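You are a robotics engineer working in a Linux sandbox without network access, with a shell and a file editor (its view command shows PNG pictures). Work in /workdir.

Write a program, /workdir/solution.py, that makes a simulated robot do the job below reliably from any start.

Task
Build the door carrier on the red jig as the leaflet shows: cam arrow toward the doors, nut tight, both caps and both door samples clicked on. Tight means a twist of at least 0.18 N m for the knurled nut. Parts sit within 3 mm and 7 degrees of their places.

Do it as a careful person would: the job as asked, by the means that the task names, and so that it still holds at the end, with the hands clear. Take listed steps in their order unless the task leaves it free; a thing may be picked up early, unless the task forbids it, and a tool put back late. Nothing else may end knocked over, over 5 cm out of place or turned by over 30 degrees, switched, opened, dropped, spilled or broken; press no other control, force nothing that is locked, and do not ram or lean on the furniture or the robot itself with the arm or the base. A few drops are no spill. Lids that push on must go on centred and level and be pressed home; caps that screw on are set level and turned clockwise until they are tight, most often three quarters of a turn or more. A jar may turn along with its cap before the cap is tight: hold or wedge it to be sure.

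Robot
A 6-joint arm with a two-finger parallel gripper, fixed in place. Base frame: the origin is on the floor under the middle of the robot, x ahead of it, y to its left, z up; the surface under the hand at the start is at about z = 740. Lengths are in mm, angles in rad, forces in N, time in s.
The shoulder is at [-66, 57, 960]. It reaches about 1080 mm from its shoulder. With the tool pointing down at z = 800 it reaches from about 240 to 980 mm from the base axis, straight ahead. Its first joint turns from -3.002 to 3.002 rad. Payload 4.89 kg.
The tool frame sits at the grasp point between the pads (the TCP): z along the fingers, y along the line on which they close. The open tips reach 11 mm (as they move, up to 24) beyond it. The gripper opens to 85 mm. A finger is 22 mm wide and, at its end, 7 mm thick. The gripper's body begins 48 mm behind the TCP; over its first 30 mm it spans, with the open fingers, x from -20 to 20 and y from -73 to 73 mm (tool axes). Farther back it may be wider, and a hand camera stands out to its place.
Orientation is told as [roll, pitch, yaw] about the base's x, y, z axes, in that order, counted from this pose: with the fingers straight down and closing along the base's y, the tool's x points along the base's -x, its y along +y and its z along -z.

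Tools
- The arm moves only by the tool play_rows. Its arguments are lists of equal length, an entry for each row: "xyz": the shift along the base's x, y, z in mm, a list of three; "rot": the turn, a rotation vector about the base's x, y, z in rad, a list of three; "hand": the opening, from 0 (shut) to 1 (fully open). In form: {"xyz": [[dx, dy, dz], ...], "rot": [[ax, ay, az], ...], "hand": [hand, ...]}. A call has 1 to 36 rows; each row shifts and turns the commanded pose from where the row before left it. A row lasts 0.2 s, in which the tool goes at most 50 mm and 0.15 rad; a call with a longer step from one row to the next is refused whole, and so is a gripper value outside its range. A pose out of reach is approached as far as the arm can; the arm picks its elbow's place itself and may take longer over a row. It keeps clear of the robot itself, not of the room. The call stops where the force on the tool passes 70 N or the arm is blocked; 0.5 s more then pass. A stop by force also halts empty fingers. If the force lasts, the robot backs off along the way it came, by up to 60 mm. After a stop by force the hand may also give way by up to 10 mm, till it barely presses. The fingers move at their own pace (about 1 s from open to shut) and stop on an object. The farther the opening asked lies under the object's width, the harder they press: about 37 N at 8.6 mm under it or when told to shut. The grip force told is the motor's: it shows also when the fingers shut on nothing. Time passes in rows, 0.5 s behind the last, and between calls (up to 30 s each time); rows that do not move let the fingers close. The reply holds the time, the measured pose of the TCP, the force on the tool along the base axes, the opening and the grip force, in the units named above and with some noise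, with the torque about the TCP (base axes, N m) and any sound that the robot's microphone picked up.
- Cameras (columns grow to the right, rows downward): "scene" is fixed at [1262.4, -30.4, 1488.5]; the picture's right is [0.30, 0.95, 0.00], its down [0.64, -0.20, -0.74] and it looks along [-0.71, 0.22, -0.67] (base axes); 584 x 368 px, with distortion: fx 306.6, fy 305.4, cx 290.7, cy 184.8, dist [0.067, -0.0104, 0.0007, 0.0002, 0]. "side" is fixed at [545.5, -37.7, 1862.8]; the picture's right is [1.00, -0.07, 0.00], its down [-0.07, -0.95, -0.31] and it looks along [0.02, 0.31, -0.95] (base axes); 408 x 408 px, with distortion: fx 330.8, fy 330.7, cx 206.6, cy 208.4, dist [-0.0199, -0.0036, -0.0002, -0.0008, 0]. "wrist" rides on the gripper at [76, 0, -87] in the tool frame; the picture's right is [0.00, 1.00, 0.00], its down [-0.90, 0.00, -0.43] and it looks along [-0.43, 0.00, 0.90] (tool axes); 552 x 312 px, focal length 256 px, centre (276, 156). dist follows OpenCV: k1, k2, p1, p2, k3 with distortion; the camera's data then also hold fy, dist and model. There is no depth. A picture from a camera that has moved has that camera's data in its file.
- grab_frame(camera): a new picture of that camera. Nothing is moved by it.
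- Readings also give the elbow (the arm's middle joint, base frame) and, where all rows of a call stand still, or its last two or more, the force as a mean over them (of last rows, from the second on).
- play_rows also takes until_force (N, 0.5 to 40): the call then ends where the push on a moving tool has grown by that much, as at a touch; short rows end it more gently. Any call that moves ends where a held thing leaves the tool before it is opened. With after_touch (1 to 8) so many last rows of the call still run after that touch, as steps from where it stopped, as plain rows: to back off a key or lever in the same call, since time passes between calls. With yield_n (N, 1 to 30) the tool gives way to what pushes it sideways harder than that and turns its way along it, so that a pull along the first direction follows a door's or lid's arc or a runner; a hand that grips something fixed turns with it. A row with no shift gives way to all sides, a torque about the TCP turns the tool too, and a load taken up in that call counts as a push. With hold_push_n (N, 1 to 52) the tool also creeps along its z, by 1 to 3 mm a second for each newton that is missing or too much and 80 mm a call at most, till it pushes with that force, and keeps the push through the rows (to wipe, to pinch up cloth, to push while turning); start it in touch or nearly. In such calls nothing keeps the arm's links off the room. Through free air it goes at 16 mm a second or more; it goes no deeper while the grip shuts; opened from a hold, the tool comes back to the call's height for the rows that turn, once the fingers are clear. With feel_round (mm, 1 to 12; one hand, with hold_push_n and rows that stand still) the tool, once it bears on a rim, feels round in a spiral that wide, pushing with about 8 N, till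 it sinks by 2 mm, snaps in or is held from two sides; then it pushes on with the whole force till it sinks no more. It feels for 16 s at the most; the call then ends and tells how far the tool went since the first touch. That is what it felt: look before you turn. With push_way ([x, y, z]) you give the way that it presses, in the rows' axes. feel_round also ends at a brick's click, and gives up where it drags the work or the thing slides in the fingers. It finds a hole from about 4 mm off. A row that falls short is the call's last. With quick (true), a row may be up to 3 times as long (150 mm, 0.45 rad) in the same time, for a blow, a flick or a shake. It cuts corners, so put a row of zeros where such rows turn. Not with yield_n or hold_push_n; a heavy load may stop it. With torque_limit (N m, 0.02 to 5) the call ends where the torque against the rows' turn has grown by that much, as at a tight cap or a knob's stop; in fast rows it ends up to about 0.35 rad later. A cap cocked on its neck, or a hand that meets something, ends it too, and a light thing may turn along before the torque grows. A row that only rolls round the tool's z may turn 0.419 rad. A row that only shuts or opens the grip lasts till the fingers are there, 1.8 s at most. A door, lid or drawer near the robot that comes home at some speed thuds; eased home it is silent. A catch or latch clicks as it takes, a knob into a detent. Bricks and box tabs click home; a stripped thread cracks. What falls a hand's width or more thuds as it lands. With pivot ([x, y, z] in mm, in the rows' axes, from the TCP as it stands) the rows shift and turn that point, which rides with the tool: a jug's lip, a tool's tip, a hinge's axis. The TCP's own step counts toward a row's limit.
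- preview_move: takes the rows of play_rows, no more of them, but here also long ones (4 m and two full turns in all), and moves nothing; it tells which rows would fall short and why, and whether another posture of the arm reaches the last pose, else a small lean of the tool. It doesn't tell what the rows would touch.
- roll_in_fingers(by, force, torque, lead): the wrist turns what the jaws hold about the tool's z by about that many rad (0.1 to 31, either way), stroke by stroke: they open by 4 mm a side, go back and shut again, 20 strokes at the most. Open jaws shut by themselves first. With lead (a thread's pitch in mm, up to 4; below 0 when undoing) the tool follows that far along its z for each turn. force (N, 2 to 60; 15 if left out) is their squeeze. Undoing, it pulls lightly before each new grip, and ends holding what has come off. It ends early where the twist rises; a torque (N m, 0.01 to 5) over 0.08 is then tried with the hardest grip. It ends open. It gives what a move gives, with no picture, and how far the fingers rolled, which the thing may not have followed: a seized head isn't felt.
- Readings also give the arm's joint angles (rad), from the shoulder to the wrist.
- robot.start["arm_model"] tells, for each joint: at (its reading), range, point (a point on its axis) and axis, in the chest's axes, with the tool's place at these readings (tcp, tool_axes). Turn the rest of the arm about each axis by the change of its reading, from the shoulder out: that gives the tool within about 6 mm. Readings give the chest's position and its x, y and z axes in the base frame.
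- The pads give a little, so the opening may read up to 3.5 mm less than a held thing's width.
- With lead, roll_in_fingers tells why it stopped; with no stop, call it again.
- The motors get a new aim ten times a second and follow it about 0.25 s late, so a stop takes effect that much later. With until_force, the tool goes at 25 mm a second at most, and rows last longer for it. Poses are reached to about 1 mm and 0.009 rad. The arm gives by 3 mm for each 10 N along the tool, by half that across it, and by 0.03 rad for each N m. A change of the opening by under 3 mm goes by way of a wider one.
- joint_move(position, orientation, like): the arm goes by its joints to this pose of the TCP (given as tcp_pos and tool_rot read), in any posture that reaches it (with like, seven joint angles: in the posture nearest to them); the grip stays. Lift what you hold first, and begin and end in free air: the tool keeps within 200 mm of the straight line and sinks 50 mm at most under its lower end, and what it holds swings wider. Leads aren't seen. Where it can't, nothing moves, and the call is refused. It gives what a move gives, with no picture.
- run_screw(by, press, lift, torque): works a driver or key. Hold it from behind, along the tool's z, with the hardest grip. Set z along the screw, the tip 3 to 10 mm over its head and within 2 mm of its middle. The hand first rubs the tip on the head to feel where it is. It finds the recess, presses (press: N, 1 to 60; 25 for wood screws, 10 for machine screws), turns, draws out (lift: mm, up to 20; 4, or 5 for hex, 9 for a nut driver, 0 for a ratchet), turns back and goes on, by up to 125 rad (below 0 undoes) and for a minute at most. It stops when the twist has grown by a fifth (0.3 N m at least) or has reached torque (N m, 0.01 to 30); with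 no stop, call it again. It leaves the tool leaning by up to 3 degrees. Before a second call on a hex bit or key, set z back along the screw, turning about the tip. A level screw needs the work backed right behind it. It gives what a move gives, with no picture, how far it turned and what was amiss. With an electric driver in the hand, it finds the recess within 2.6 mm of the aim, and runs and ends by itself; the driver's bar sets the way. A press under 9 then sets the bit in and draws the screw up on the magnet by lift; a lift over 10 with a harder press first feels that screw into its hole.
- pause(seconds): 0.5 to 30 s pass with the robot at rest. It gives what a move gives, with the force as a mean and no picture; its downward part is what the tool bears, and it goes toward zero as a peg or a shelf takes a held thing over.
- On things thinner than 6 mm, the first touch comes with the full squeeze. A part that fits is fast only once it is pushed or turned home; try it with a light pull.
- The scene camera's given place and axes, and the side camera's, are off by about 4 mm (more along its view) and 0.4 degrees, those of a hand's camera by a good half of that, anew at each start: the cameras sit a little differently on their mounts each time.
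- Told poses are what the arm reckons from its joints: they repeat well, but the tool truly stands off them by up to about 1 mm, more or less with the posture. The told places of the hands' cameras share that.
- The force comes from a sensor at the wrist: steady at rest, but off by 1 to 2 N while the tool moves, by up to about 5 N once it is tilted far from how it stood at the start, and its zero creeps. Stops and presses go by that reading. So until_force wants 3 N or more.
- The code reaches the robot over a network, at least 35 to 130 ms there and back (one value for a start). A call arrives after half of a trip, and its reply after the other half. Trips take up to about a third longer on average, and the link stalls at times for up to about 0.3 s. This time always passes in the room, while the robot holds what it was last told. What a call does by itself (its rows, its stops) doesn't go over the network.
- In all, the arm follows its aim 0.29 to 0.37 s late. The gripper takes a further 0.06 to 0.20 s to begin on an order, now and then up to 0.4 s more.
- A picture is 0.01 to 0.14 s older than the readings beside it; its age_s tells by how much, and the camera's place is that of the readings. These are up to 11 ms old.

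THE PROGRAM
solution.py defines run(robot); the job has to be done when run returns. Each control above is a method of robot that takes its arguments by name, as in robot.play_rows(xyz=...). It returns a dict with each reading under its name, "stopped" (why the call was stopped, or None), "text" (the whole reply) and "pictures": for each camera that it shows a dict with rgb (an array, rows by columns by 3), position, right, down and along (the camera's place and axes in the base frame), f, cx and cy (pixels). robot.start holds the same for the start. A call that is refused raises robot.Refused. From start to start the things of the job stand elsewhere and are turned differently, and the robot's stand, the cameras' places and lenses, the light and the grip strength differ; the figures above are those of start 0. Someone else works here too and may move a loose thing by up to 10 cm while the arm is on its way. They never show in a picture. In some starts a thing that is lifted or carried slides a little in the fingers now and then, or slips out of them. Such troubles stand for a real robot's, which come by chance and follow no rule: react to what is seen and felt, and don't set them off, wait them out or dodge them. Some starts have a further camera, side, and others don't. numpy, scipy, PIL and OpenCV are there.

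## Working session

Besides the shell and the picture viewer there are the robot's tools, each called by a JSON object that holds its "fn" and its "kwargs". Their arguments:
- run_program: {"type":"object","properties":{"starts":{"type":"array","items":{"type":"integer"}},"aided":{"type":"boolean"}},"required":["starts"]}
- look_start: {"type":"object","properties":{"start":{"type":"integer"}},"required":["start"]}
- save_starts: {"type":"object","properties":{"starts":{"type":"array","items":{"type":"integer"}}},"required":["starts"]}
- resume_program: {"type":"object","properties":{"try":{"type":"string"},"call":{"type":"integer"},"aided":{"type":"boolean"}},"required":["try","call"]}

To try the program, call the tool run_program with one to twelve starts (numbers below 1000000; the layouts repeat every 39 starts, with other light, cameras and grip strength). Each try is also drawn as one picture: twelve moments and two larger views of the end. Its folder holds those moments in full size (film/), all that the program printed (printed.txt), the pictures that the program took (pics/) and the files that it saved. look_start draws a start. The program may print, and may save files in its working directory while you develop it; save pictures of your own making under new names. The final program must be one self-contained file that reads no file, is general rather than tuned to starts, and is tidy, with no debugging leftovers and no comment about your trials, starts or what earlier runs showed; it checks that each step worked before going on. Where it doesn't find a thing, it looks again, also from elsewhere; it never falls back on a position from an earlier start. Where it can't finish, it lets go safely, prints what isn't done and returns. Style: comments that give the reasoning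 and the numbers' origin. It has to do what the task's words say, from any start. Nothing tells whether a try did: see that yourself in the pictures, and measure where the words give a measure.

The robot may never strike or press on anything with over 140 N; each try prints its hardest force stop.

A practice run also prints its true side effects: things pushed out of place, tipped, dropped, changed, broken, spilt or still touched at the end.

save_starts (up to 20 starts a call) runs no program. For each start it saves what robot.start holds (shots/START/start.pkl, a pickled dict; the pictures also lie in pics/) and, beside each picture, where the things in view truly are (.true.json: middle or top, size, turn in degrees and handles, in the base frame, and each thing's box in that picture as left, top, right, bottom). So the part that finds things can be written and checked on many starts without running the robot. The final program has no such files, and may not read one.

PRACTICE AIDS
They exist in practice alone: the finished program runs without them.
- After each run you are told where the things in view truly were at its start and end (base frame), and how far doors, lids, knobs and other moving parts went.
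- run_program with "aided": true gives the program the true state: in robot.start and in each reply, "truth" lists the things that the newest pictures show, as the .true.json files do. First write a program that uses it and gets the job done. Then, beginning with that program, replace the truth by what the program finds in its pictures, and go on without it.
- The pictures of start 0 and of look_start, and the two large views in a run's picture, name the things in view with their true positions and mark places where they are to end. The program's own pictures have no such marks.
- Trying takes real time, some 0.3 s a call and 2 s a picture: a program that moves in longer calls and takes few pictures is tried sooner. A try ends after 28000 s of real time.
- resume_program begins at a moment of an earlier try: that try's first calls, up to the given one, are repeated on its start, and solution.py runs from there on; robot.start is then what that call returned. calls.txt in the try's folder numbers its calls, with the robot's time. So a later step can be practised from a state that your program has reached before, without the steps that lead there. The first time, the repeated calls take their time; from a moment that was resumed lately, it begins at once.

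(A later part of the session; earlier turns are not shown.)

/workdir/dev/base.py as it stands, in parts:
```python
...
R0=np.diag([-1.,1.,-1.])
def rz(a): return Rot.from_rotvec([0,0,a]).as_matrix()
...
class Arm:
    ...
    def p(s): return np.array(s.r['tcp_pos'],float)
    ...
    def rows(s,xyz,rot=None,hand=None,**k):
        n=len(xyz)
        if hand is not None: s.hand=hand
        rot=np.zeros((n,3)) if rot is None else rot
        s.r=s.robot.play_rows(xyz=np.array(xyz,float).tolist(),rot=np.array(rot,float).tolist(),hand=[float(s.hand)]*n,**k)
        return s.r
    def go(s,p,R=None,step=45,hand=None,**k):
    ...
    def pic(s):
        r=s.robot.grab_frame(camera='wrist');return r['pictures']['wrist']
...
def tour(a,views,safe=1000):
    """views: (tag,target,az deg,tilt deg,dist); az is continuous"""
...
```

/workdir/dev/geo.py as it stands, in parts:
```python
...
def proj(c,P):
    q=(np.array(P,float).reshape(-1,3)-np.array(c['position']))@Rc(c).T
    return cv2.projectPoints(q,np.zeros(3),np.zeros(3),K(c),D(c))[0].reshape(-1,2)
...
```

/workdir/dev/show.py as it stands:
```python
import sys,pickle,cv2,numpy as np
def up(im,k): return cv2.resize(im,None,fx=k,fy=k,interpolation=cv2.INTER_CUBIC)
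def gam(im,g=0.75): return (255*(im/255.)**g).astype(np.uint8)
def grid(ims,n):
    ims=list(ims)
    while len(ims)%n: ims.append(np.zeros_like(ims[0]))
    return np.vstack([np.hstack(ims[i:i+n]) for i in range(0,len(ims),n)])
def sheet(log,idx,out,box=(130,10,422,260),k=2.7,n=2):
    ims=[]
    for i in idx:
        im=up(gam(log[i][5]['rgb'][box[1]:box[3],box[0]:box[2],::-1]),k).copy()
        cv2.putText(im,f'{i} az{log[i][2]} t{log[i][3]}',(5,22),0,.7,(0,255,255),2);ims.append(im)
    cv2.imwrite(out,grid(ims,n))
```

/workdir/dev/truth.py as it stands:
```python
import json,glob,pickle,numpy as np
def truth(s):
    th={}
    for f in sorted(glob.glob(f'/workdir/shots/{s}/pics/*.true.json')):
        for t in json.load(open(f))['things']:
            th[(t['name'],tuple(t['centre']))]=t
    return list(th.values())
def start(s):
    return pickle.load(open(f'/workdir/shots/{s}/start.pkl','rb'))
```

View /workdir/v/a.png

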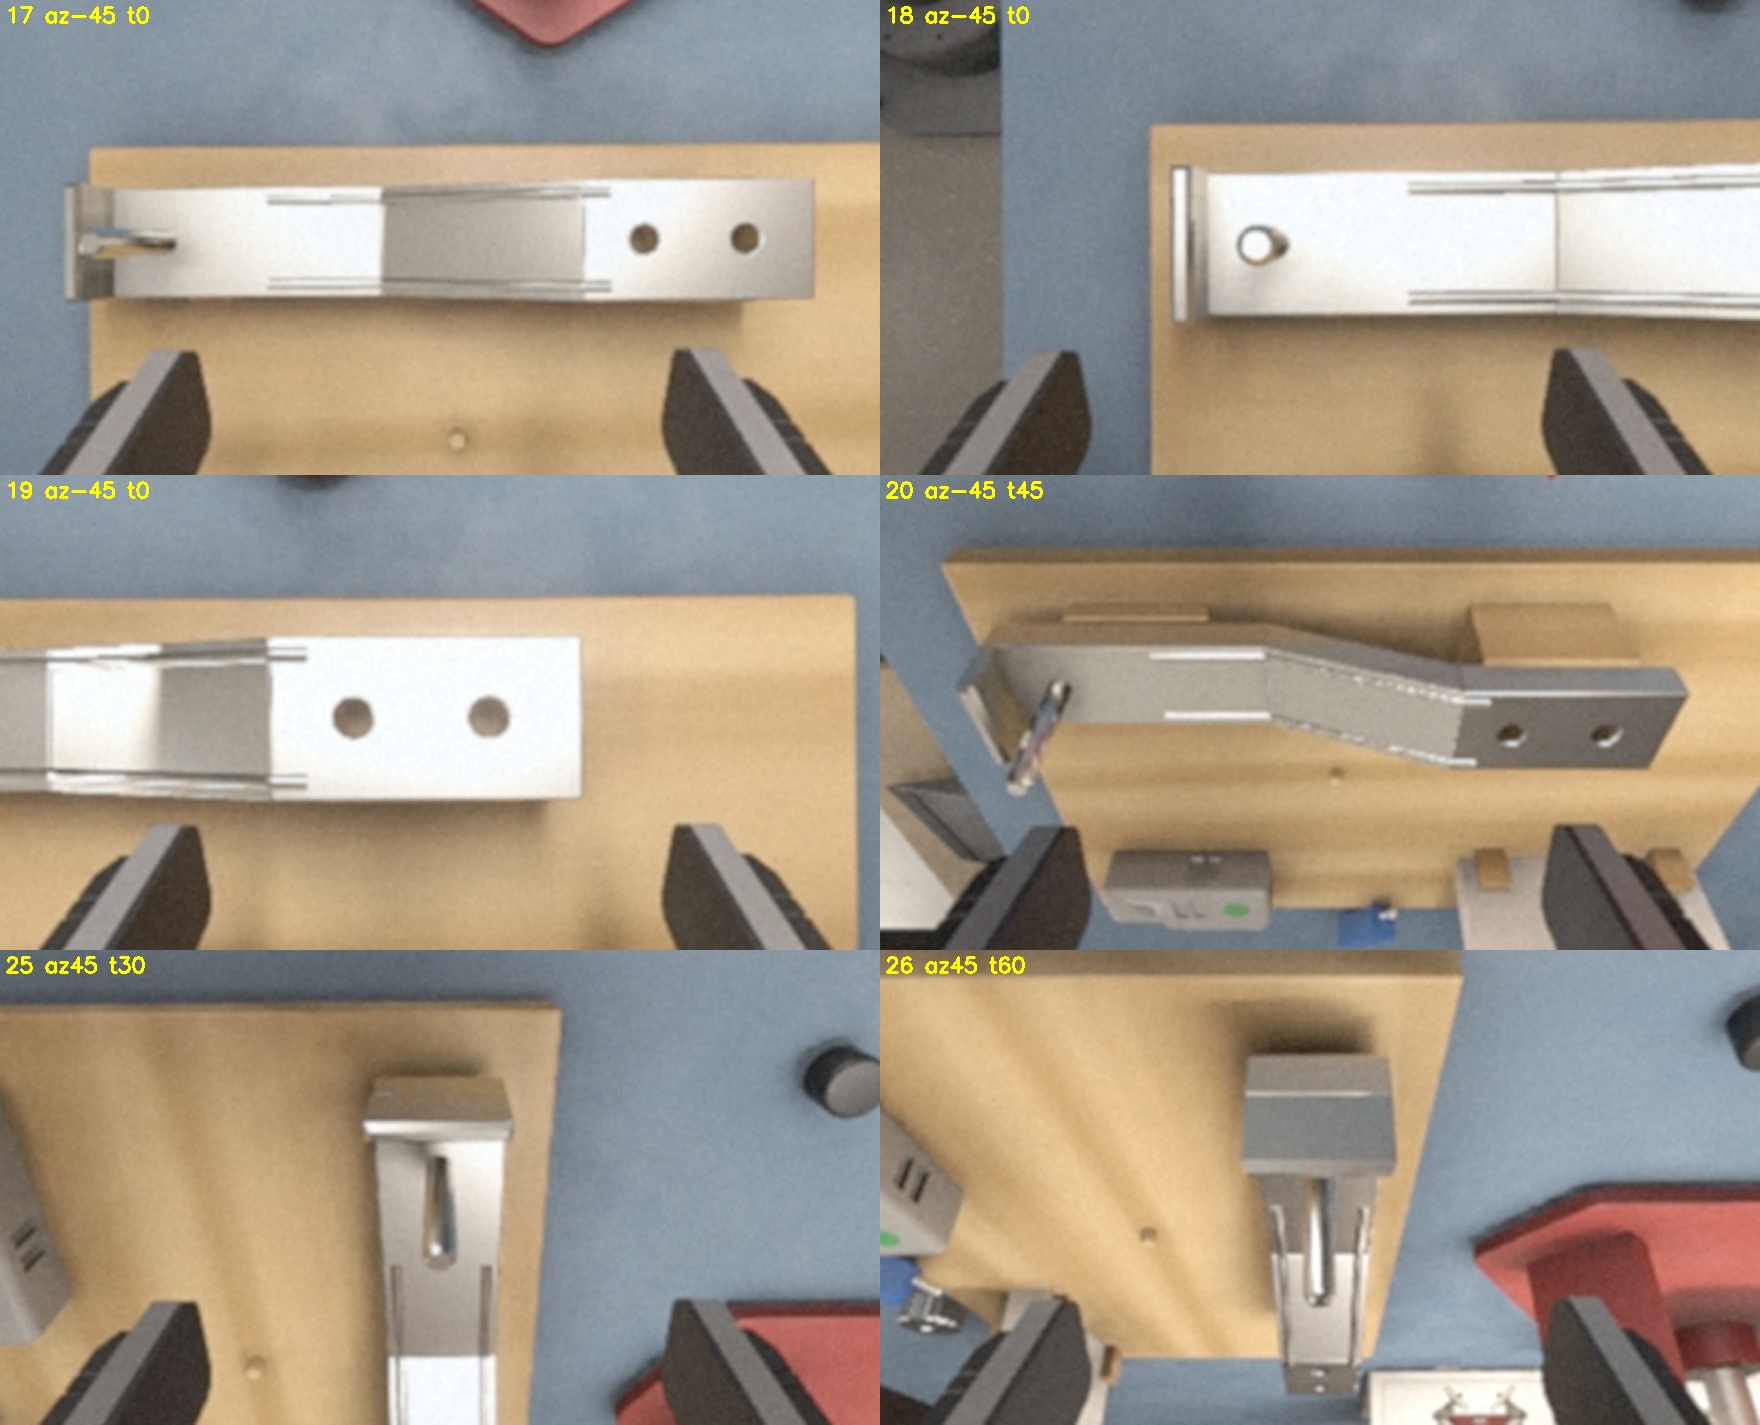

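View /workdir/v/b.png

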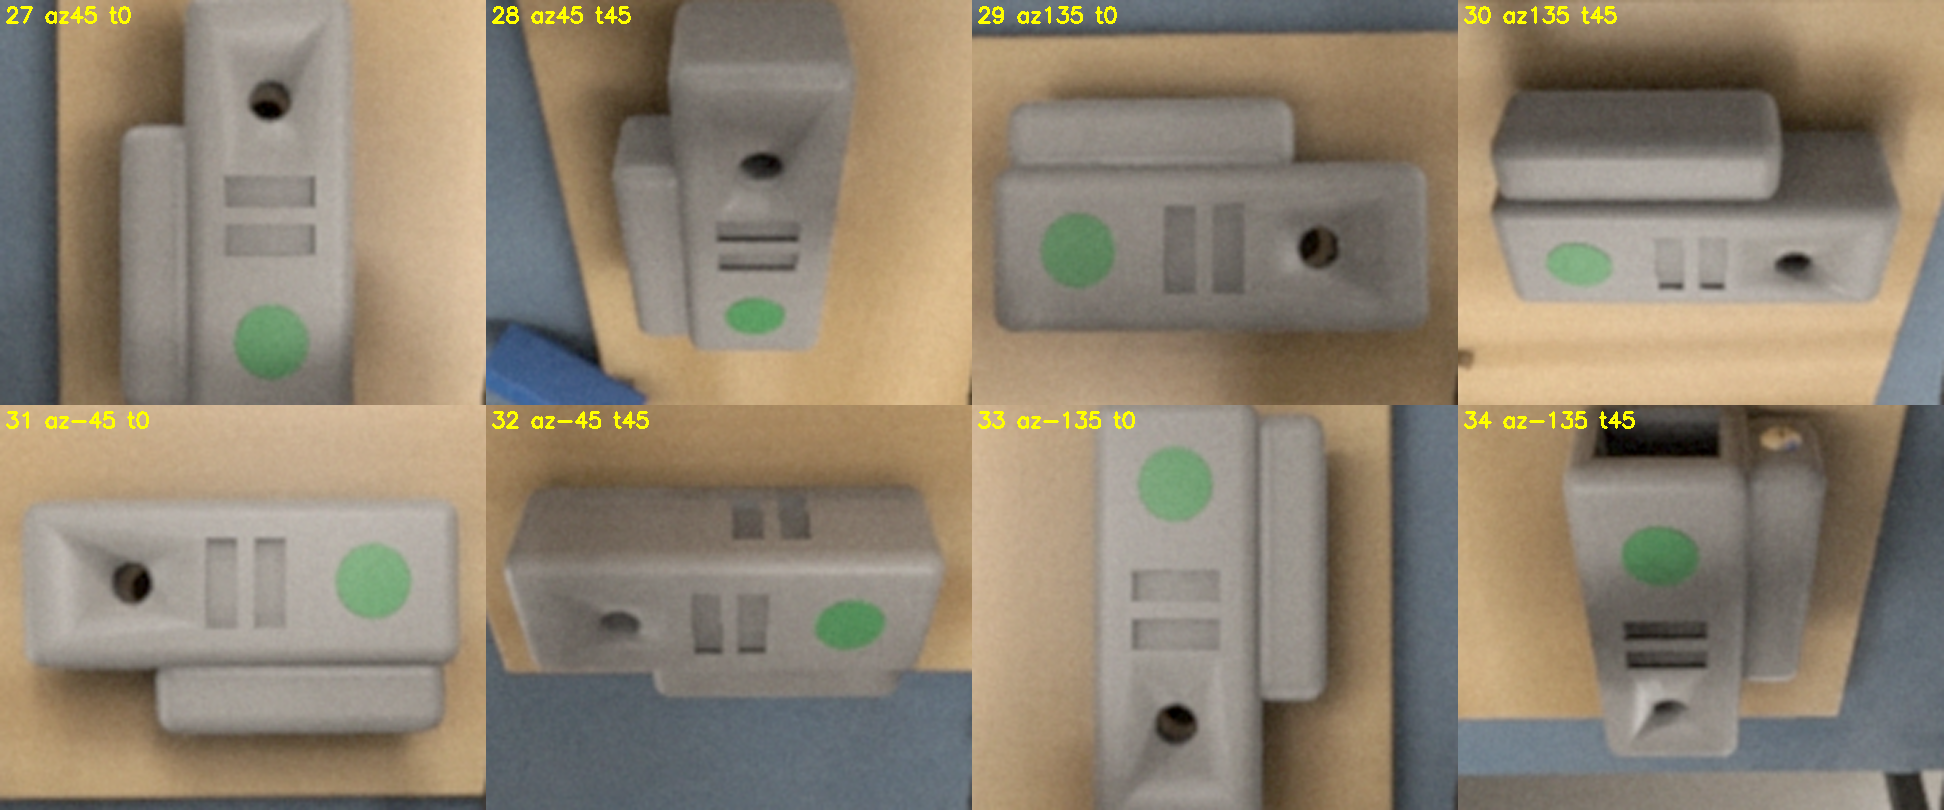

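View /workdir/v/c.png

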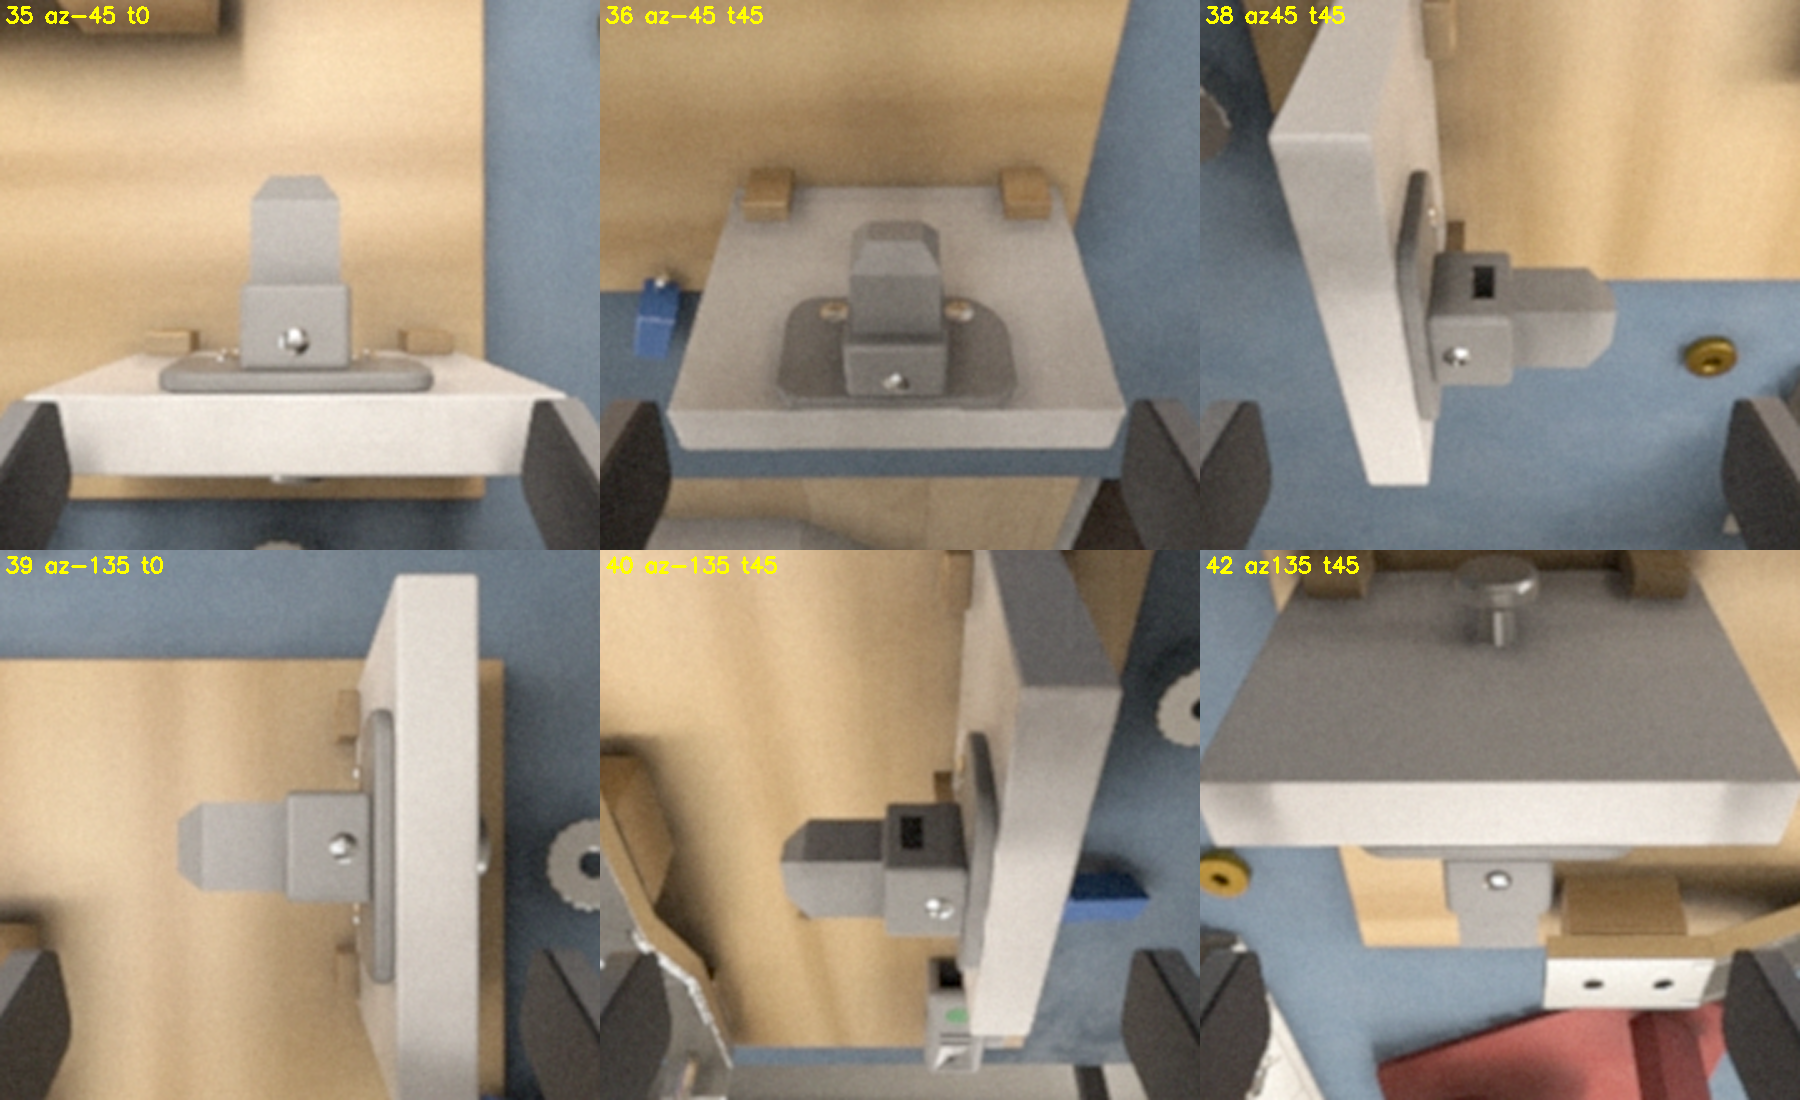

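```bash
cd /workdir; cat > solution.py <<'E'
import sys; sys.path.insert(0,'/workdir/dev')
from base import *
def run(robot):
    a=Arm(robot);t0=time.time();print('begin',t0)
    T=robot.start['truth'];print(T[0])
    V=[];seen=set()
    for t in T:
        if t['name'] in('damper','pivot bush','cam','pivot cap','knurled nut'):
            key=(t['name'],t['tilt'])
            if key in seen: continue
            seen.add(key)
            c=np.array(t['centre']);az=np.degrees(np.arctan2(c[1],c[0]))
            V+=[(t['name']+str(len(V)),c,round(az),0,150),(t['name']+str(len(V)),c,round(az),35,160)]
    tour(a,V,safe=960)
    print('end',time.time(),time.time()-t0)
E
```

```text
(no output)
```

{"fn": "run_program", "kwargs": {"starts": [3,27,37], "aided": true}}

```text
start 3: the program ran to its end; ended at 55 s after 48 calls; force stops 1, the hardest at 74 N; side effects: none; picture: runs/005_start3/film.png
truly, at the start (base frame, mm): carrier jig middle [552.0, 425.0, 809.0], turned -45.0 degrees; carrier arm middle [265.0, 536.0, 791.0], turned -134.0 degrees; damper middle [398.0, 674.0, 761.0], turned 22.0 degrees; pivot bush middle [307.0, 652.0, 756.0], turned 26.0 degrees; left door holder middle [107.0, 595.0, 765.0], turned 136.0 degrees; carrier arm middle [649.0, 183.0, 791.0], turned -135.0 degrees; damper middle [475.0, 148.0, 749.0], turned 129.0 degrees; pivot bush middle [826.0, 8.0, 744.0], turned 151.0 degrees; right door holder middle [711.0, 26.0, 765.0], turned 135.0 degrees; cam middle [518.0, 792.0, 746.0], turned -104.0 degrees; pivot cap middle [238.0, 379.0, 747.0], turned -1.0 degrees; door sample middle [261.0, 723.0, 802.0], turned -134.0 degrees; pivot cap middle [899.0, 109.0, 747.0], turned 63.0 degrees; door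 sample middle [836.0, 182.0, 802.0], turned 45.0 degrees; knurled nut middle [767.0, 357.0, 755.0], turned -71.0 degrees; parts board middle [732.0, 152.0, 762.0], turned -45.0 degrees
truly, at the end (base frame, mm): carrier jig middle [552.0, 425.0, 809.0], turned -45.0 degrees; carrier arm middle [265.0, 536.0, 791.0], turned -134.0 degrees; damper middle [398.0, 674.0, 761.0], turned 22.0 degrees; pivot bush middle [307.0, 652.0, 756.0], turned 26.0 degrees; left door holder middle [107.0, 595.0, 765.0], turned 136.0 degrees; carrier arm middle [650.0, 183.0, 791.0], turned -135.0 degrees; damper middle [475.0, 148.0, 749.0], turned 129.0 degrees; pivot bush middle [826.0, 8.0, 744.0], turned 151.0 degrees; right door holder middle [712.0, 26.0, 765.0], turned 135.0 degrees; cam middle [518.0, 792.0, 746.0], turned -104.0 degrees; door sample middle [261.0, 723.0, 802.0], turned -134.0 degrees; pivot cap middle [899.0, 109.0, 747.0], turned 63.0 degrees; door sample middle [837.0, 182.0, 802.0], turned 45.0 degrees; knurled nut middle [767.0, 357.0, 755.0], turned -70.0 degrees; leaflet middle [788.0, 572.0, 873.0], turned -37.0 degrees; parts board middle [732.0, 152.0, 762.0], turned -45.0 degrees
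begin 1798019046.9627798
{'name': 'carrier jig', 'centre': [552.0, 425.0, 809.0], 'size': [335.0, 231.0, 139.0], 'yaw': -45.0, 'tilt': 0, 'foot_top_z': [740.0, 879.0]}
0 damper0 59 0 [-0.9 -0.7  0.5] None
1 damper0 59 35 [ 0.5  0.1 -0.3] None
STOP stopped in row 4: the force on the tool passed its limit at 74 N (the readings are from after the stop); the commanded pose is now the measured one
2 pivot bush2 65 0 [-2.9  0.8 59.4] None
3 pivot bush2 65 35 [-0.7 -0.1 -0.5] None
4 cam4 57 0 [-94.8 -70.1 171. ] None
5 cam4 57 35 [ 0.1 -0.1 -0.4] None
6 pivot cap6 58 0 [ 0.3 -0.6  0.2] None
7 pivot cap6 58 35 [0.4 0.5 0.2] None
8 pivot cap8 7 0 [-89.7  32.4 164.8] None
9 pivot cap8 7 35 [ 0.1 -0.4  0.5] None
10 knurled nut10 25 0 [ 11.3 -35.5  76.5] None
11 knurled nut10 25 35 [ 0.2 -0.5 -0.1] None
end 1798019124.6779304 77.71515107154846

start 27: the program ran to its end; ended at 73 s after 64 calls; force stops 1, the hardest at 78 N; side effects: none; picture: runs/005_start27/film.png
truly, at the start (base frame, mm): carrier jig middle [622.0, 425.0, 809.0], turned -45.0 degrees; carrier arm middle [350.0, 520.0, 791.0], turned -135.0 degrees; damper middle [418.0, 307.0, 749.0], turned -43.0 degrees; pivot bush middle [240.0, 539.0, 756.0], turned -69.0 degrees; left door holder middle [193.0, 581.0, 765.0], turned 135.0 degrees; carrier arm middle [720.0, 183.0, 791.0], turned -135.0 degrees; damper middle [874.0, 361.0, 747.0], turned 123.0 degrees; pivot bush middle [931.0, 106.0, 751.0], turned -25.0 degrees; right door holder middle [782.0, 26.0, 765.0], turned 135.0 degrees; cam middle [581.0, 790.0, 746.0], turned 152.0 degrees; pivot cap middle [464.0, 558.0, 750.0], turned 40.0 degrees; door sample middle [349.0, 707.0, 802.0], turned -135.0 degrees; pivot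 cap middle [944.0, 63.0, 747.0], turned 135.0 degrees; door sample middle [907.0, 182.0, 802.0], turned 45.0 degrees; knurled nut middle [804.0, 151.0, 759.0], turned -122.0 degrees; parts board middle [803.0, 152.0, 762.0], turned -45.0 degrees
truly, at the end (base frame, mm): carrier jig middle [622.0, 425.0, 809.0], turned -45.0 degrees; carrier arm middle [335.0, 505.0, 791.0], turned -136.0 degrees; damper middle [418.0, 307.0, 749.0], turned -43.0 degrees; pivot bush middle [240.0, 539.0, 756.0], turned -69.0 degrees; left door holder middle [193.0, 581.0, 765.0], turned 135.0 degrees; carrier arm middle [772.0, 136.0, 791.0], turned -147.0 degrees; damper middle [874.0, 361.0, 747.0], turned 123.0 degrees; pivot bush middle [985.0, 18.0, 744.0], turned 68.0 degrees; right door holder middle [800.0, -30.0, 765.0], turned 123.0 degrees; cam middle [581.0, 790.0, 746.0], turned 152.0 degrees; pivot cap middle [464.0, 558.0, 750.0], turned 40.0 degrees; door sample middle [349.0, 707.0, 802.0], turned -135.0 degrees; pivot cap middle [986.0, -9.0, 747.0], turned 149.0 degrees; door sample middle [946.0, 87.0, 802.0], turned 32.0 degrees; knurled nut middle [848.0, 87.0, 759.0], turned -134.0 degrees; parts board middle [847.0, 87.0, 762.0], turned -58.0 degrees
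begin 1798019050.7826617
{'name': 'carrier jig', 'centre': [622.0, 425.0, 809.0], 'size': [335.0, 231.0, 139.0], 'yaw': -45.0, 'tilt': 0, 'foot_top_z': [740.0, 879.0]}
0 damper0 36 0 [ 0.7 -0.  -0.1] None
1 damper0 36 35 [-0.9  0.2 -0.1] None
2 pivot bush2 66 0 [-0.8  1.2 -0.1] None
3 pivot bush2 66 35 [-0.1 -0.5  1. ] None
4 damper4 22 0 [-142.8   33.   165. ] None
5 damper4 22 35 [ 0.1 -0.7 -0.3] None
6 pivot bush6 6 0 [-62.3 165.9 162.8] None
7 pivot bush6 6 35 [0.8 2.3 7.4] None
8 cam8 54 0 [ 143.6 -316.   166.8] None
9 cam8 54 35 [ 0.6  0.3 -0.1] None
10 pivot cap10 50 0 [ 0.3 -0.2 -0.3] None
11 pivot cap10 50 35 [-0.8  0.4  0.4] None
12 pivot cap12 4 0 [-123.8  115.4  166.2] None
STOP stopped in row 5: the force on the tool passed its limit at 78 N (the readings are from after the stop); the commanded pose is now the measured one
13 pivot cap12 4 35 [-1.7 15.5 45.8] None
14 knurled nut14 11 0 [-0.6  0.2  0. ] None
15 knurled nut14 11 35 [0.2 0.4 0.1] None
end 1798019157.4388638 106.65620255470276

start 37: the program ran to its end; ended at 65 s after 56 calls; force stops 0; side effects: none; picture: runs/005_start37/film.png
truly, at the start (base frame, mm): carrier jig middle [552.0, 495.0, 809.0], turned -45.0 degrees; carrier arm middle [310.0, 593.0, 791.0], turned -135.0 degrees; damper middle [209.0, 790.0, 749.0], turned -116.0 degrees; pivot bush middle [109.0, 725.0, 744.0], turned -37.0 degrees; left door holder middle [153.0, 654.0, 765.0], turned 135.0 degrees; carrier arm middle [649.0, 253.0, 791.0], turned -135.0 degrees; damper middle [423.0, 370.0, 749.0], turned 167.0 degrees; pivot bush middle [611.0, 281.0, 753.0], turned -137.0 degrees; right door holder middle [711.0, 97.0, 765.0], turned 135.0 degrees; cam middle [188.0, 579.0, 758.0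], turned -158.0 degrees; pivot cap middle [324.0, 532.0, 750.0], turned -139.0 degrees; door sample middle [309.0, 780.0, 802.0], turned -135.0 degrees; pivot cap middle [517.0, 166.0, 747.0], turned -15.0 degrees; door sample middle [836.0, 253.0, 802.0], turned 45.0 degrees; knurled nut middle [836.0, 110.0, 747.0], turned 113.0 degrees; parts board middle [279.0, 675.0, 762.0], turned -45.0 degrees
truly, at the end (base frame, mm): carrier jig middle [552.0, 495.0, 809.0], turned -45.0 degrees; carrier arm middle [310.0, 593.0, 791.0], turned -135.0 degrees; damper middle [209.0, 790.0, 749.0], turned -116.0 degrees; pivot bush middle [109.0, 725.0, 744.0], turned -37.0 degrees; left door holder middle [153.0, 654.0, 765.0], turned 135.0 degrees; carrier arm middle [650.0, 258.0, 791.0], turned -138.0 degrees; damper middle [423.0, 370.0, 749.0], turned 167.0 degrees; pivot bush middle [611.0, 281.0, 753.0], turned -137.0 degrees; right door holder middle [711.0, 97.0, 765.0], turned 135.0 degrees; cam middle [188.0, 579.0, 758.0], turned -158.0 degrees; pivot cap middle [324.0, 532.0, 750.0], turned -139.0 degrees; door sample middle [309.0, 780.0, 802.0], turned -134.0 degrees; pivot cap middle [517.0, 166.0, 747.0], turned -15.0 degrees; door sample middle [836.0, 253.0, 802.0], turned 45.0 degrees; knurled nut middle [836.0, 110.0, 747.0], turned 113.0 degrees; parts board middle [732.0, 223.0, 762.0], turned -45.0 degrees
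begin 1798019050.0346189
{'name': 'carrier jig', 'centre': [552.0, 495.0, 809.0], 'size': [335.0, 231.0, 139.0], 'yaw': -45.0, 'tilt': 0, 'foot_top_z': [740.0, 879.0]}
0 damper0 75 0 [ -4.2 -35.3 129.2] None
1 damper0 75 35 [-0.7  2.8 15.4] None
2 pivot bush2 81 0 [ 0.7  0.  -0.8] None
3 pivot bush2 81 35 [-0.1 -0.1  0.3] None
4 pivot bush4 25 0 [ 1.4 -1.   4.5] None
5 pivot bush4 25 35 [-0.8  0.1 -5. ] None
6 cam6 72 0 [0.2 0.4 0.2] None
7 cam6 72 35 [ 0.7 -0.2  0.1] None
8 pivot cap8 59 0 [0.7 0.2 4.4] None
9 pivot cap8 59 35 [-0.7  1.  -4.9] None
10 pivot cap10 18 0 [-0.5  0.6 -0.1] None
11 pivot cap10 18 35 [ 0.  -0.3  0.3] None
12 knurled nut12 7 0 [-7.2 -0.2 32.1] None
13 knurled nut12 7 35 [ 0.4 -0.   0.2] None
end 1798019135.985981 85.9513623714447
```

```bash
cd /workdir/dev; python3 -c "
from show import *; from geo import *
ims=[]
for s in (3,27,37):
  log=pickle.load(open(f'../runs/005_start{s}/log.pkl','rb'))
  for i,l in enumerate(log):
    u,v=proj(l[5],l[1])[0].round().astype(int)
    d=np.linalg.norm(l[5]['position']-l[1])
    if d>200: continue
    im=cv2.getRectSubPix(l[5]['rgb'][:,:,::-1].copy(),(120,120),(float(u),float(v)))
    im=up(gam(im,.65),2.5).copy();cv2.putText(im,f'{s}:{i} {l[0]} t{l[3]}',(3,15),0,.5,(0,255,255),1);ims.append(im)
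cv2.imwrite('../v/a.png',grid(ims,6))
"
```

```text
(no output)
```

View /workdir/v/a.png

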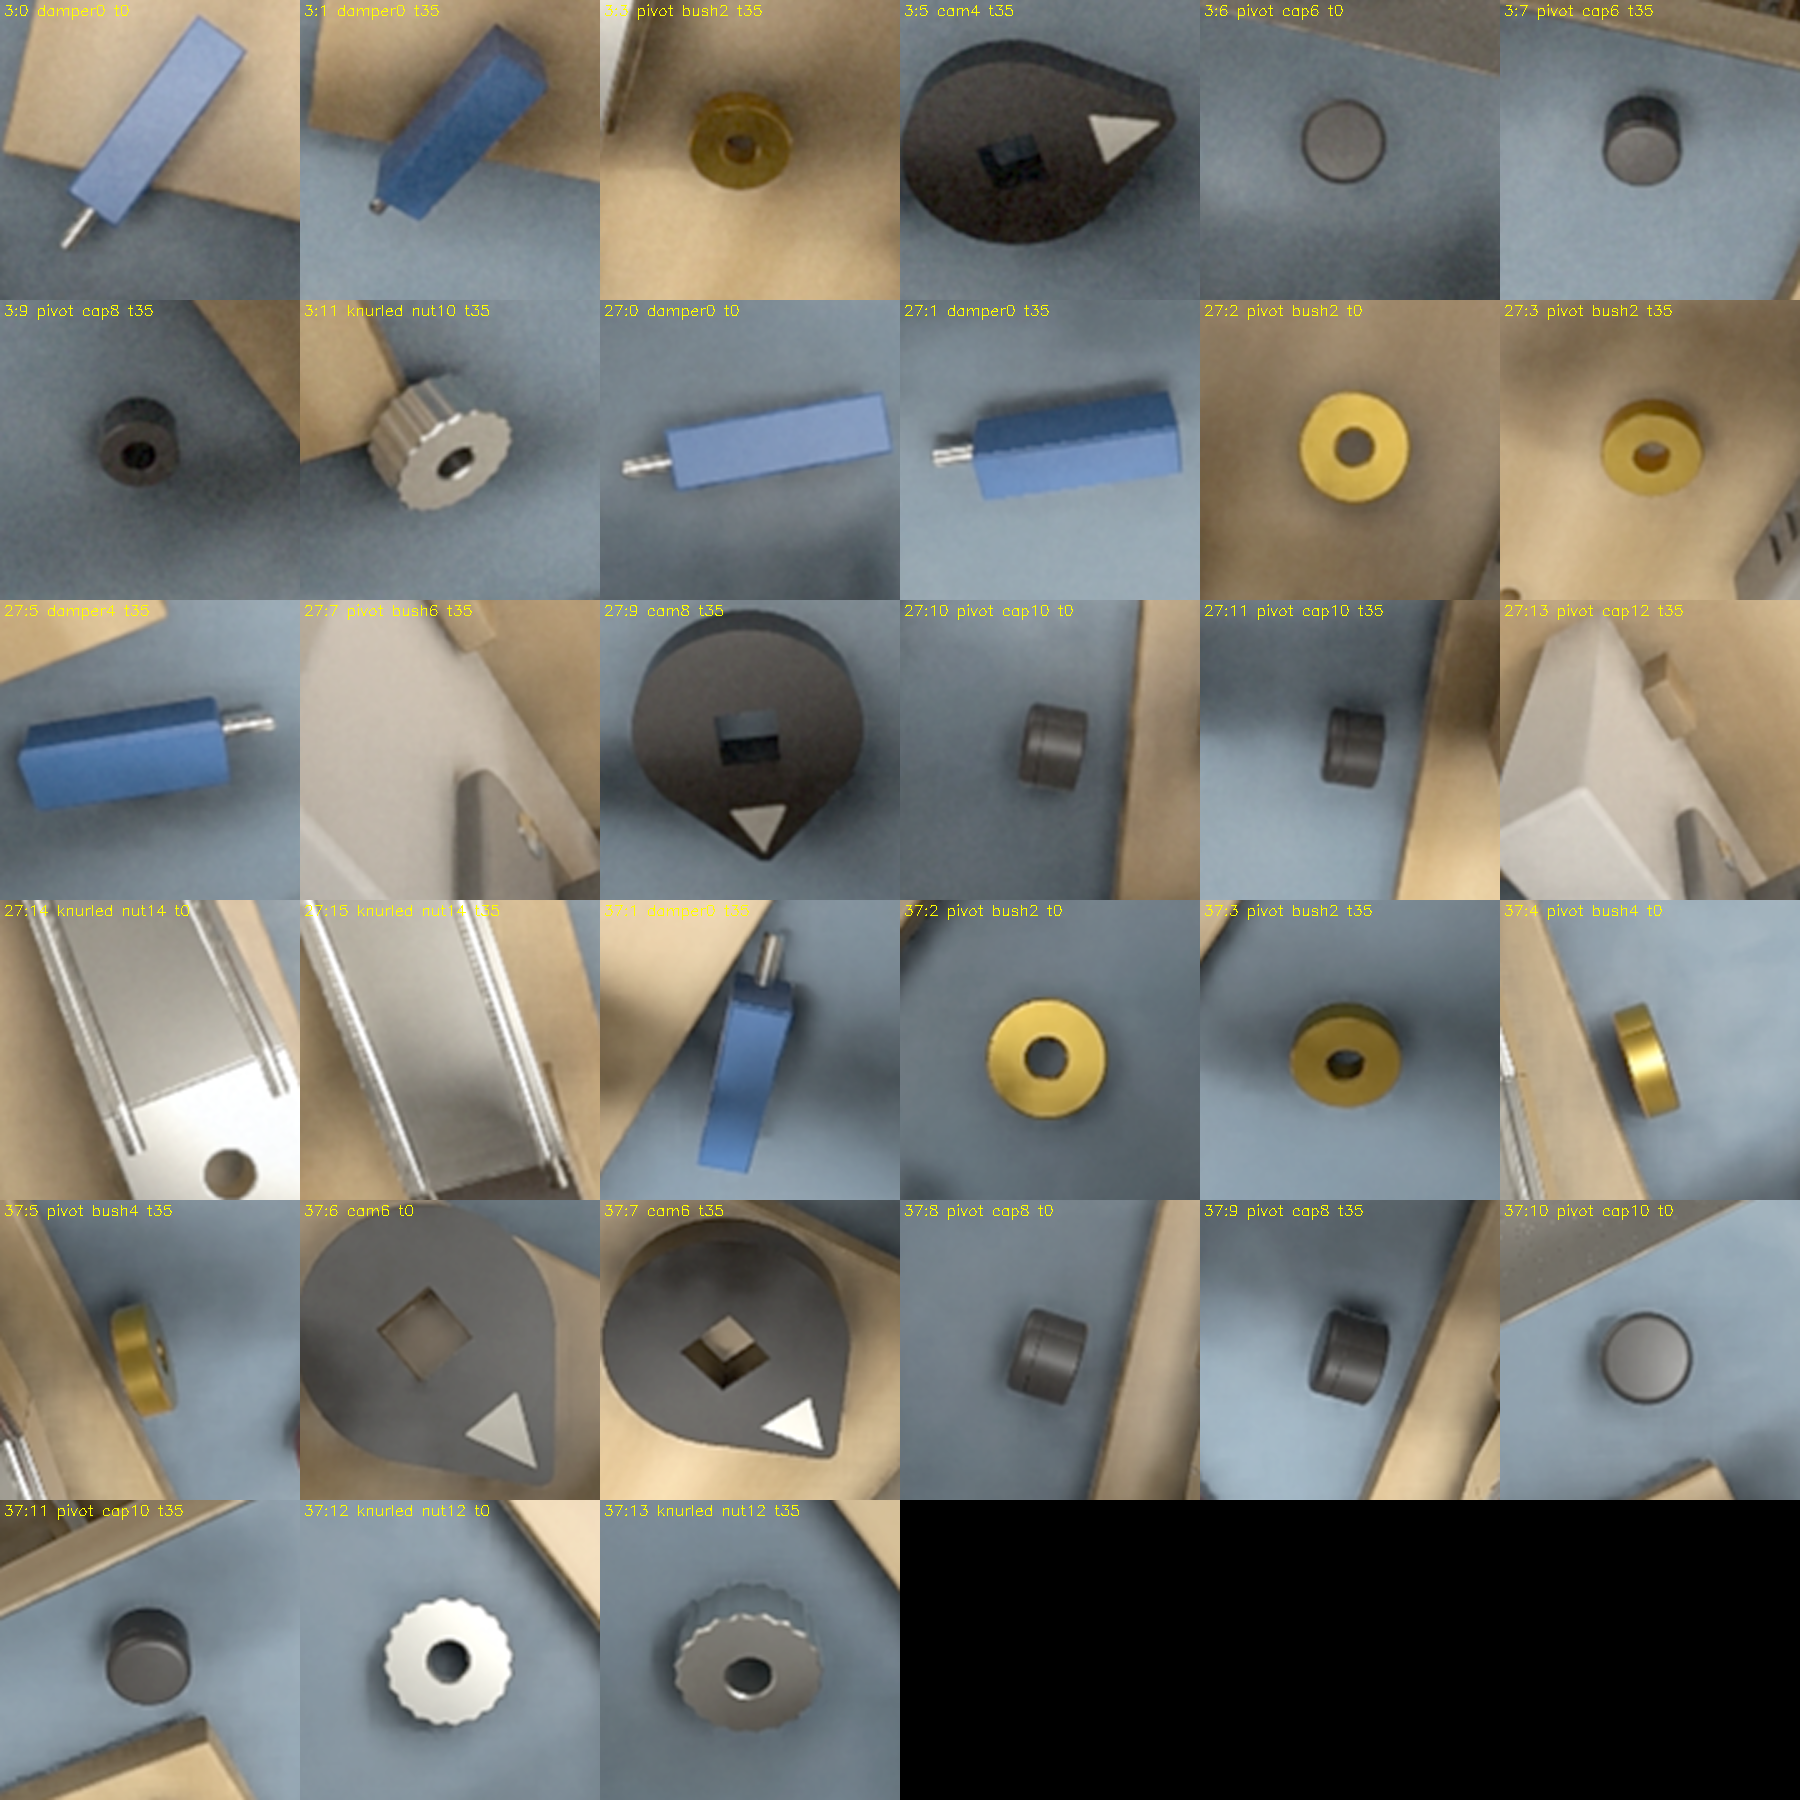

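```bash
cd /workdir/dev; python3 - <<'E'
from truth import *
for s in range(39):
    d=start(s);P=d['pictures']
    print(s,P['scene']['position'].round(),P['scene']['along'].round(2),round(P['scene']['f']),P['side']['position'].round(),round(P['side']['f']), d['arm_model']['point'][0], d['arm_model']['range'][1]) if s<9 or s in(16,28) else 0
E
cd ..; cat > solution.py <<'E'
import sys; sys.path.insert(0,'/workdir/dev')
from base import *
def run(robot):
    a=Arm(robot);log=[]
    c=robot.start['pictures']['scene']
    az=np.arctan2(c['along'][1],c['along'][0])
    t=c['position']+c['along']*330+c['down']*-60
    print(t)
    t=t-[0,0,70]
    a.go([*a.p[:2],1150]); a.go(t)
    for yaw in (az,az-np.pi/2):
        a.go(t,rz(yaw)@R0)
        for h in (1,.55,.25,0):
            a.rows([[0,0,0]],hand=h); print(h,a.r['opening'],a.r['time'],a.r['finger_force'])
            log.append((robot.grab_frame(camera='scene')['pictures']['scene'],a.pic() if yaw==az else None,a.p,a.R,a.r['opening']))
    pickle.dump(log,open('log.pkl','wb'))
    a.go([*a.p[:2],1100],R0); a.go([560,250,1000]); a.go([560,250,800])
    for d in ([0,0,0],[0,0,0],[.3,0,0],[.3,0,0],[0,.3,0],[0,.3,0],[0,0,-.3],[0,0,-.3],[-5,0,0],[0,0,0],[5,0,0],[0,0,0]):
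        a.rows([d]);print(d,a.p,a.r['tool_rot'],a.r['contact_force'],a.r['time'])
    for h in (0,.25,.5,.75,1):
        a.rows([[0,0,0]],hand=h);a.go([560,250,775])
        a.rows([[0,0,-1.5]]*24,until_force=4);print(h,a.r['opening'],a.p,a.r['contact_force'],a.r['stopped'],a.r['time'])
        a.rows([[0,0,0]]*2);print('   ',a.p,a.r['contact_force'])
        a.rows([[0,0,-1]]+[[0,0,0]]*2);print('   ',a.p,a.r['contact_force'])
        a.go([560,250,780])
    print(a.r['text'])
    print(robot.preview_move(xyz=[[600,0,0]],rot=[[0,0,0]],hand=[1]))
E
```

```text
0 [1262.  -30. 1488.] [-0.71  0.22 -0.67] 307 [ 546.  -38. 1863.] 331 [60.0, 0.0, 0.0] [-1.65806, 1.95477]
1 [ 596. -261. 1632.] [-0.06  0.64 -0.76] 424 [1457.  255. 1166.] 354 [60.0, 0.0, 0.0] [-1.65806, 1.95477]
2 [ 724. -286. 1596.] [-0.07  0.66 -0.75] 379 [1444.  177. 1287.] 431 [60.0, 0.0, 0.0] [-1.65806, 1.95477]
3 [1189.   91. 1559.] [-0.61  0.21 -0.76] 340 [ 638.  -31. 1820.] 355 [60.0, 0.0, 0.0] [-1.65806, 1.95477]
4 [ 536. -426. 1927.] [ 0.06  0.58 -0.81] 488 [1901. -433. 1549.] 540 [60.0, 0.0, 0.0] [-1.65806, 1.95477]
5 [1390.  140. 1850.] [-0.64  0.13 -0.76] 488 [  96.  378. 1869.] 322 [60.0, 0.0, 0.0] [-1.65806, 1.95477]
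6 [ 633. -447. 2015.] [-0.05  0.56 -0.83] 488 [ 435. -594. 1304.] 362 [60.0, 0.0, 0.0] [-1.65806, 1.95477]
7 [ 513. -496. 1441.] [ 0.19  0.8  -0.57] 475 [1531.   80. 1249.] 422 [60.0, 0.0, 0.0] [-1.65806, 1.95477]
8 [1044.  474. 1734.] [-0.53 -0.13 -0.84] 382 [ 327. -590. 1205.] 333 [60.0, 0.0, 0.0] [-1.65806, 1.95477]
16 [ 128. -569. 2001.] [ 0.47  0.39 -0.79] 488 [  20. -667. 1162.] 309 [60.0, 0.0, 0.0] [-1.65806, 1.95477]
28 [ 343. -809. 1614.] [ 0.33  0.52 -0.79] 327 [ 1065. -1018.  1224.] 390 [60.0, 0.0, 0.0] [-1.65806, 1.95477]
```

{"fn": "run_program", "kwargs": {"starts": [7]}}

```text
start 7: the program ran to its end; ended at 80 s after 70 calls; force stops 0; side effects: none; picture: runs/006_start7/film.png
truly, at the start (base frame, mm): carrier jig middle [729.0, 460.0, 809.0], turned -45.0 degrees; carrier arm middle [476.0, 603.0, 791.0], turned -137.0 degrees; damper middle [562.0, 292.0, 749.0], turned 171.0 degrees; pivot bush middle [508.0, 713.0, 756.0], turned 113.0 degrees; left door holder middle [321.0, 669.0, 765.0], turned 133.0 degrees; carrier arm middle [840.0, 227.0, 791.0], turned -139.0 degrees; damper middle [653.0, 189.0, 749.0], turned -44.0 degrees; pivot bush middle [822.0, 23.0, 744.0], turned 41.0 degrees; right door holder middle [892.0, 66.0, 765.0], turned 131.0 degrees; cam middle [600.0, 728.0, 758.0], turned -108.0 degrees; pivot cap middle [402.0, 638.0, 759.0], turned -173.0 degrees; door sample middle [480.0, 790.0, 802.0], turned -137.0 degrees; pivot cap middle [968.0, 95.0, 759.0], turned -42.0 degrees; door sample middle [1027.0, 214.0, 802.0], turned 41.0 degrees; knurled nut middle [1062.0, 135.0, 747.0], turned -81.0 degrees
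truly, at the end (base frame, mm): carrier jig middle [729.0, 460.0, 809.0], turned -45.0 degrees; carrier arm middle [476.0, 603.0, 791.0], turned -137.0 degrees; damper middle [562.0, 295.0, 749.0], turned 172.0 degrees; pivot bush middle [508.0, 713.0, 756.0], turned 113.0 degrees; left door holder middle [321.0, 669.0, 765.0], turned 133.0 degrees; carrier arm middle [840.0, 227.0, 791.0], turned -139.0 degrees; damper middle [653.0, 189.0, 749.0], turned -44.0 degrees; pivot bush middle [822.0, 23.0, 744.0], turned 41.0 degrees; right door holder middle [892.0, 66.0, 765.0], turned 131.0 degrees; cam middle [600.0, 728.0, 758.0], turned -108.0 degrees; pivot cap middle [402.0, 638.0, 759.0], turned -173.0 degrees; door sample middle [480.0, 790.0, 802.0], turned -137.0 degrees; pivot cap middle [968.0, 95.0, 759.0], turned -42.0 degrees; door sample middle [1027.0, 214.0, 802.0], turned 41.0 degrees; knurled nut middle [1062.0, 135.0, 747.0], turned -81.0 degrees; parts board middle [921.0, 191.0, 762.0], turned -49.0 degrees
.1, 0.6] 38.4
[-5, 0, 0] [555.4 251.2 799.6] [-0.001, -0.002, 0.001] [0.5, 0.0, 0.0] 39.2
[0, 0, 0] [555.4 251.2 799.5] [-0.001, -0.002, 0.001] [0.6, -0.1, 0.1] 40.1
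[5, 0, 0] [560.  251.4 799.4] [-0.001, -0.002, 0.001] [0.4, 0.1, 0.1] 41.0
[0, 0, 0] [560.  251.4 799.5] [-0.001, -0.002, 0.001] [0.4, 0.0, 0.2] 41.9
0 0.0 [559.5 249.9 764. ] [0.9, -0.4, 0.6] stopped in row 11: the force on the tool changed by as much as was asked; the commanded pose now lies on the row's line, as far along as the tool got 46.3
    [559.5 249.9 764. ] [0.7, 0.0, 0.5]
    [559.5 249.9 763.9] [0.2, -0.4, 2.9]
0.25 20.8 [560.5 251.  764.1] [0.0, -0.1, 0.7] stopped in row 11: the force on the tool changed by as much as was asked; the commanded pose now lies on the row's line, as far along as the tool got 54.4
    [560.4 251.  764.1] [0.1, 0.1, 0.4]
    [560.5 251.  764. ] [-0.5, -0.2, 2.3]
0.5 42.9 [560.4 250.  762. ] [0.5, 0.0, 0.7] stopped in row 11: the force on the tool changed by as much as was asked; the commanded pose now lies on the row's line, as far along as the tool got 62.6
    [560.3 250.  762. ] [0.3, 0.1, 0.7]
    [560.4 250.  761.9] [0.2, -0.2, 3.1]
0.75 64.0 [560.5 251.  776.6] [0.0, -1.1, 2.3] stopped in row 3: the force on the tool changed by as much as was asked; the commanded pose now lies on the row's line, as far along as the tool got 69.2
    [560.2 250.3 776.5] [0.3, 0.2, 2.8]
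    [560.3 250.6 776.4] [-0.5, -0.2, 4.9]
1 85.3 [560.1 249.9 769.7] [0.2, -0.6, 1.1] stopped in row 7: the force on the tool changed by as much as was asked; the commanded pose now lies on the row's line, as far along as the tool got 76.6
    [560.1 249.9 769.8] [0.0, -0.5, 1.3]
    [560.2 249.8 769.6] [0.2, -0.8, 2.7]
time: 79.8
tcp_pos: [559.7, 249.9, 778.7]
tool_rot: [-0.002, -0.002, 0.002]
contact_force: [0.3, 0.1, 0.1]
moment: [-0.02, 0.05, -0.02]
opening: 84.8
finger_force: 0.1
joint angles: [0.222, 0.503, 0.0, 1.988, 2.492, 1.573, 0.22]
elbow: [258.1, 52.0, 1333.0]
joints allow a turn about the tool's z of: [2.793, -3.142]
chest position: [0.1, 0.1, 959.9]
chest axes: [[1.0, 0.0, 0.0], [0.0, 1.0, 0.0], [0.0, 0.0, 1.0]]
{'stopped': None, 'text': 'would fall short: row 1 (row 1: joint 3 at its end (1 is at the shoulder); short by 209.0 mm and 0.0 rad; no clear posture reaches the last pose from here)', 'would fall short': 'row 1 (row 1: joint 3 at its end (1 is at the shoulder); short by 209.0 mm and 0.0 rad; no clear posture reaches the last pose from here)', 'pictures': {}}
```

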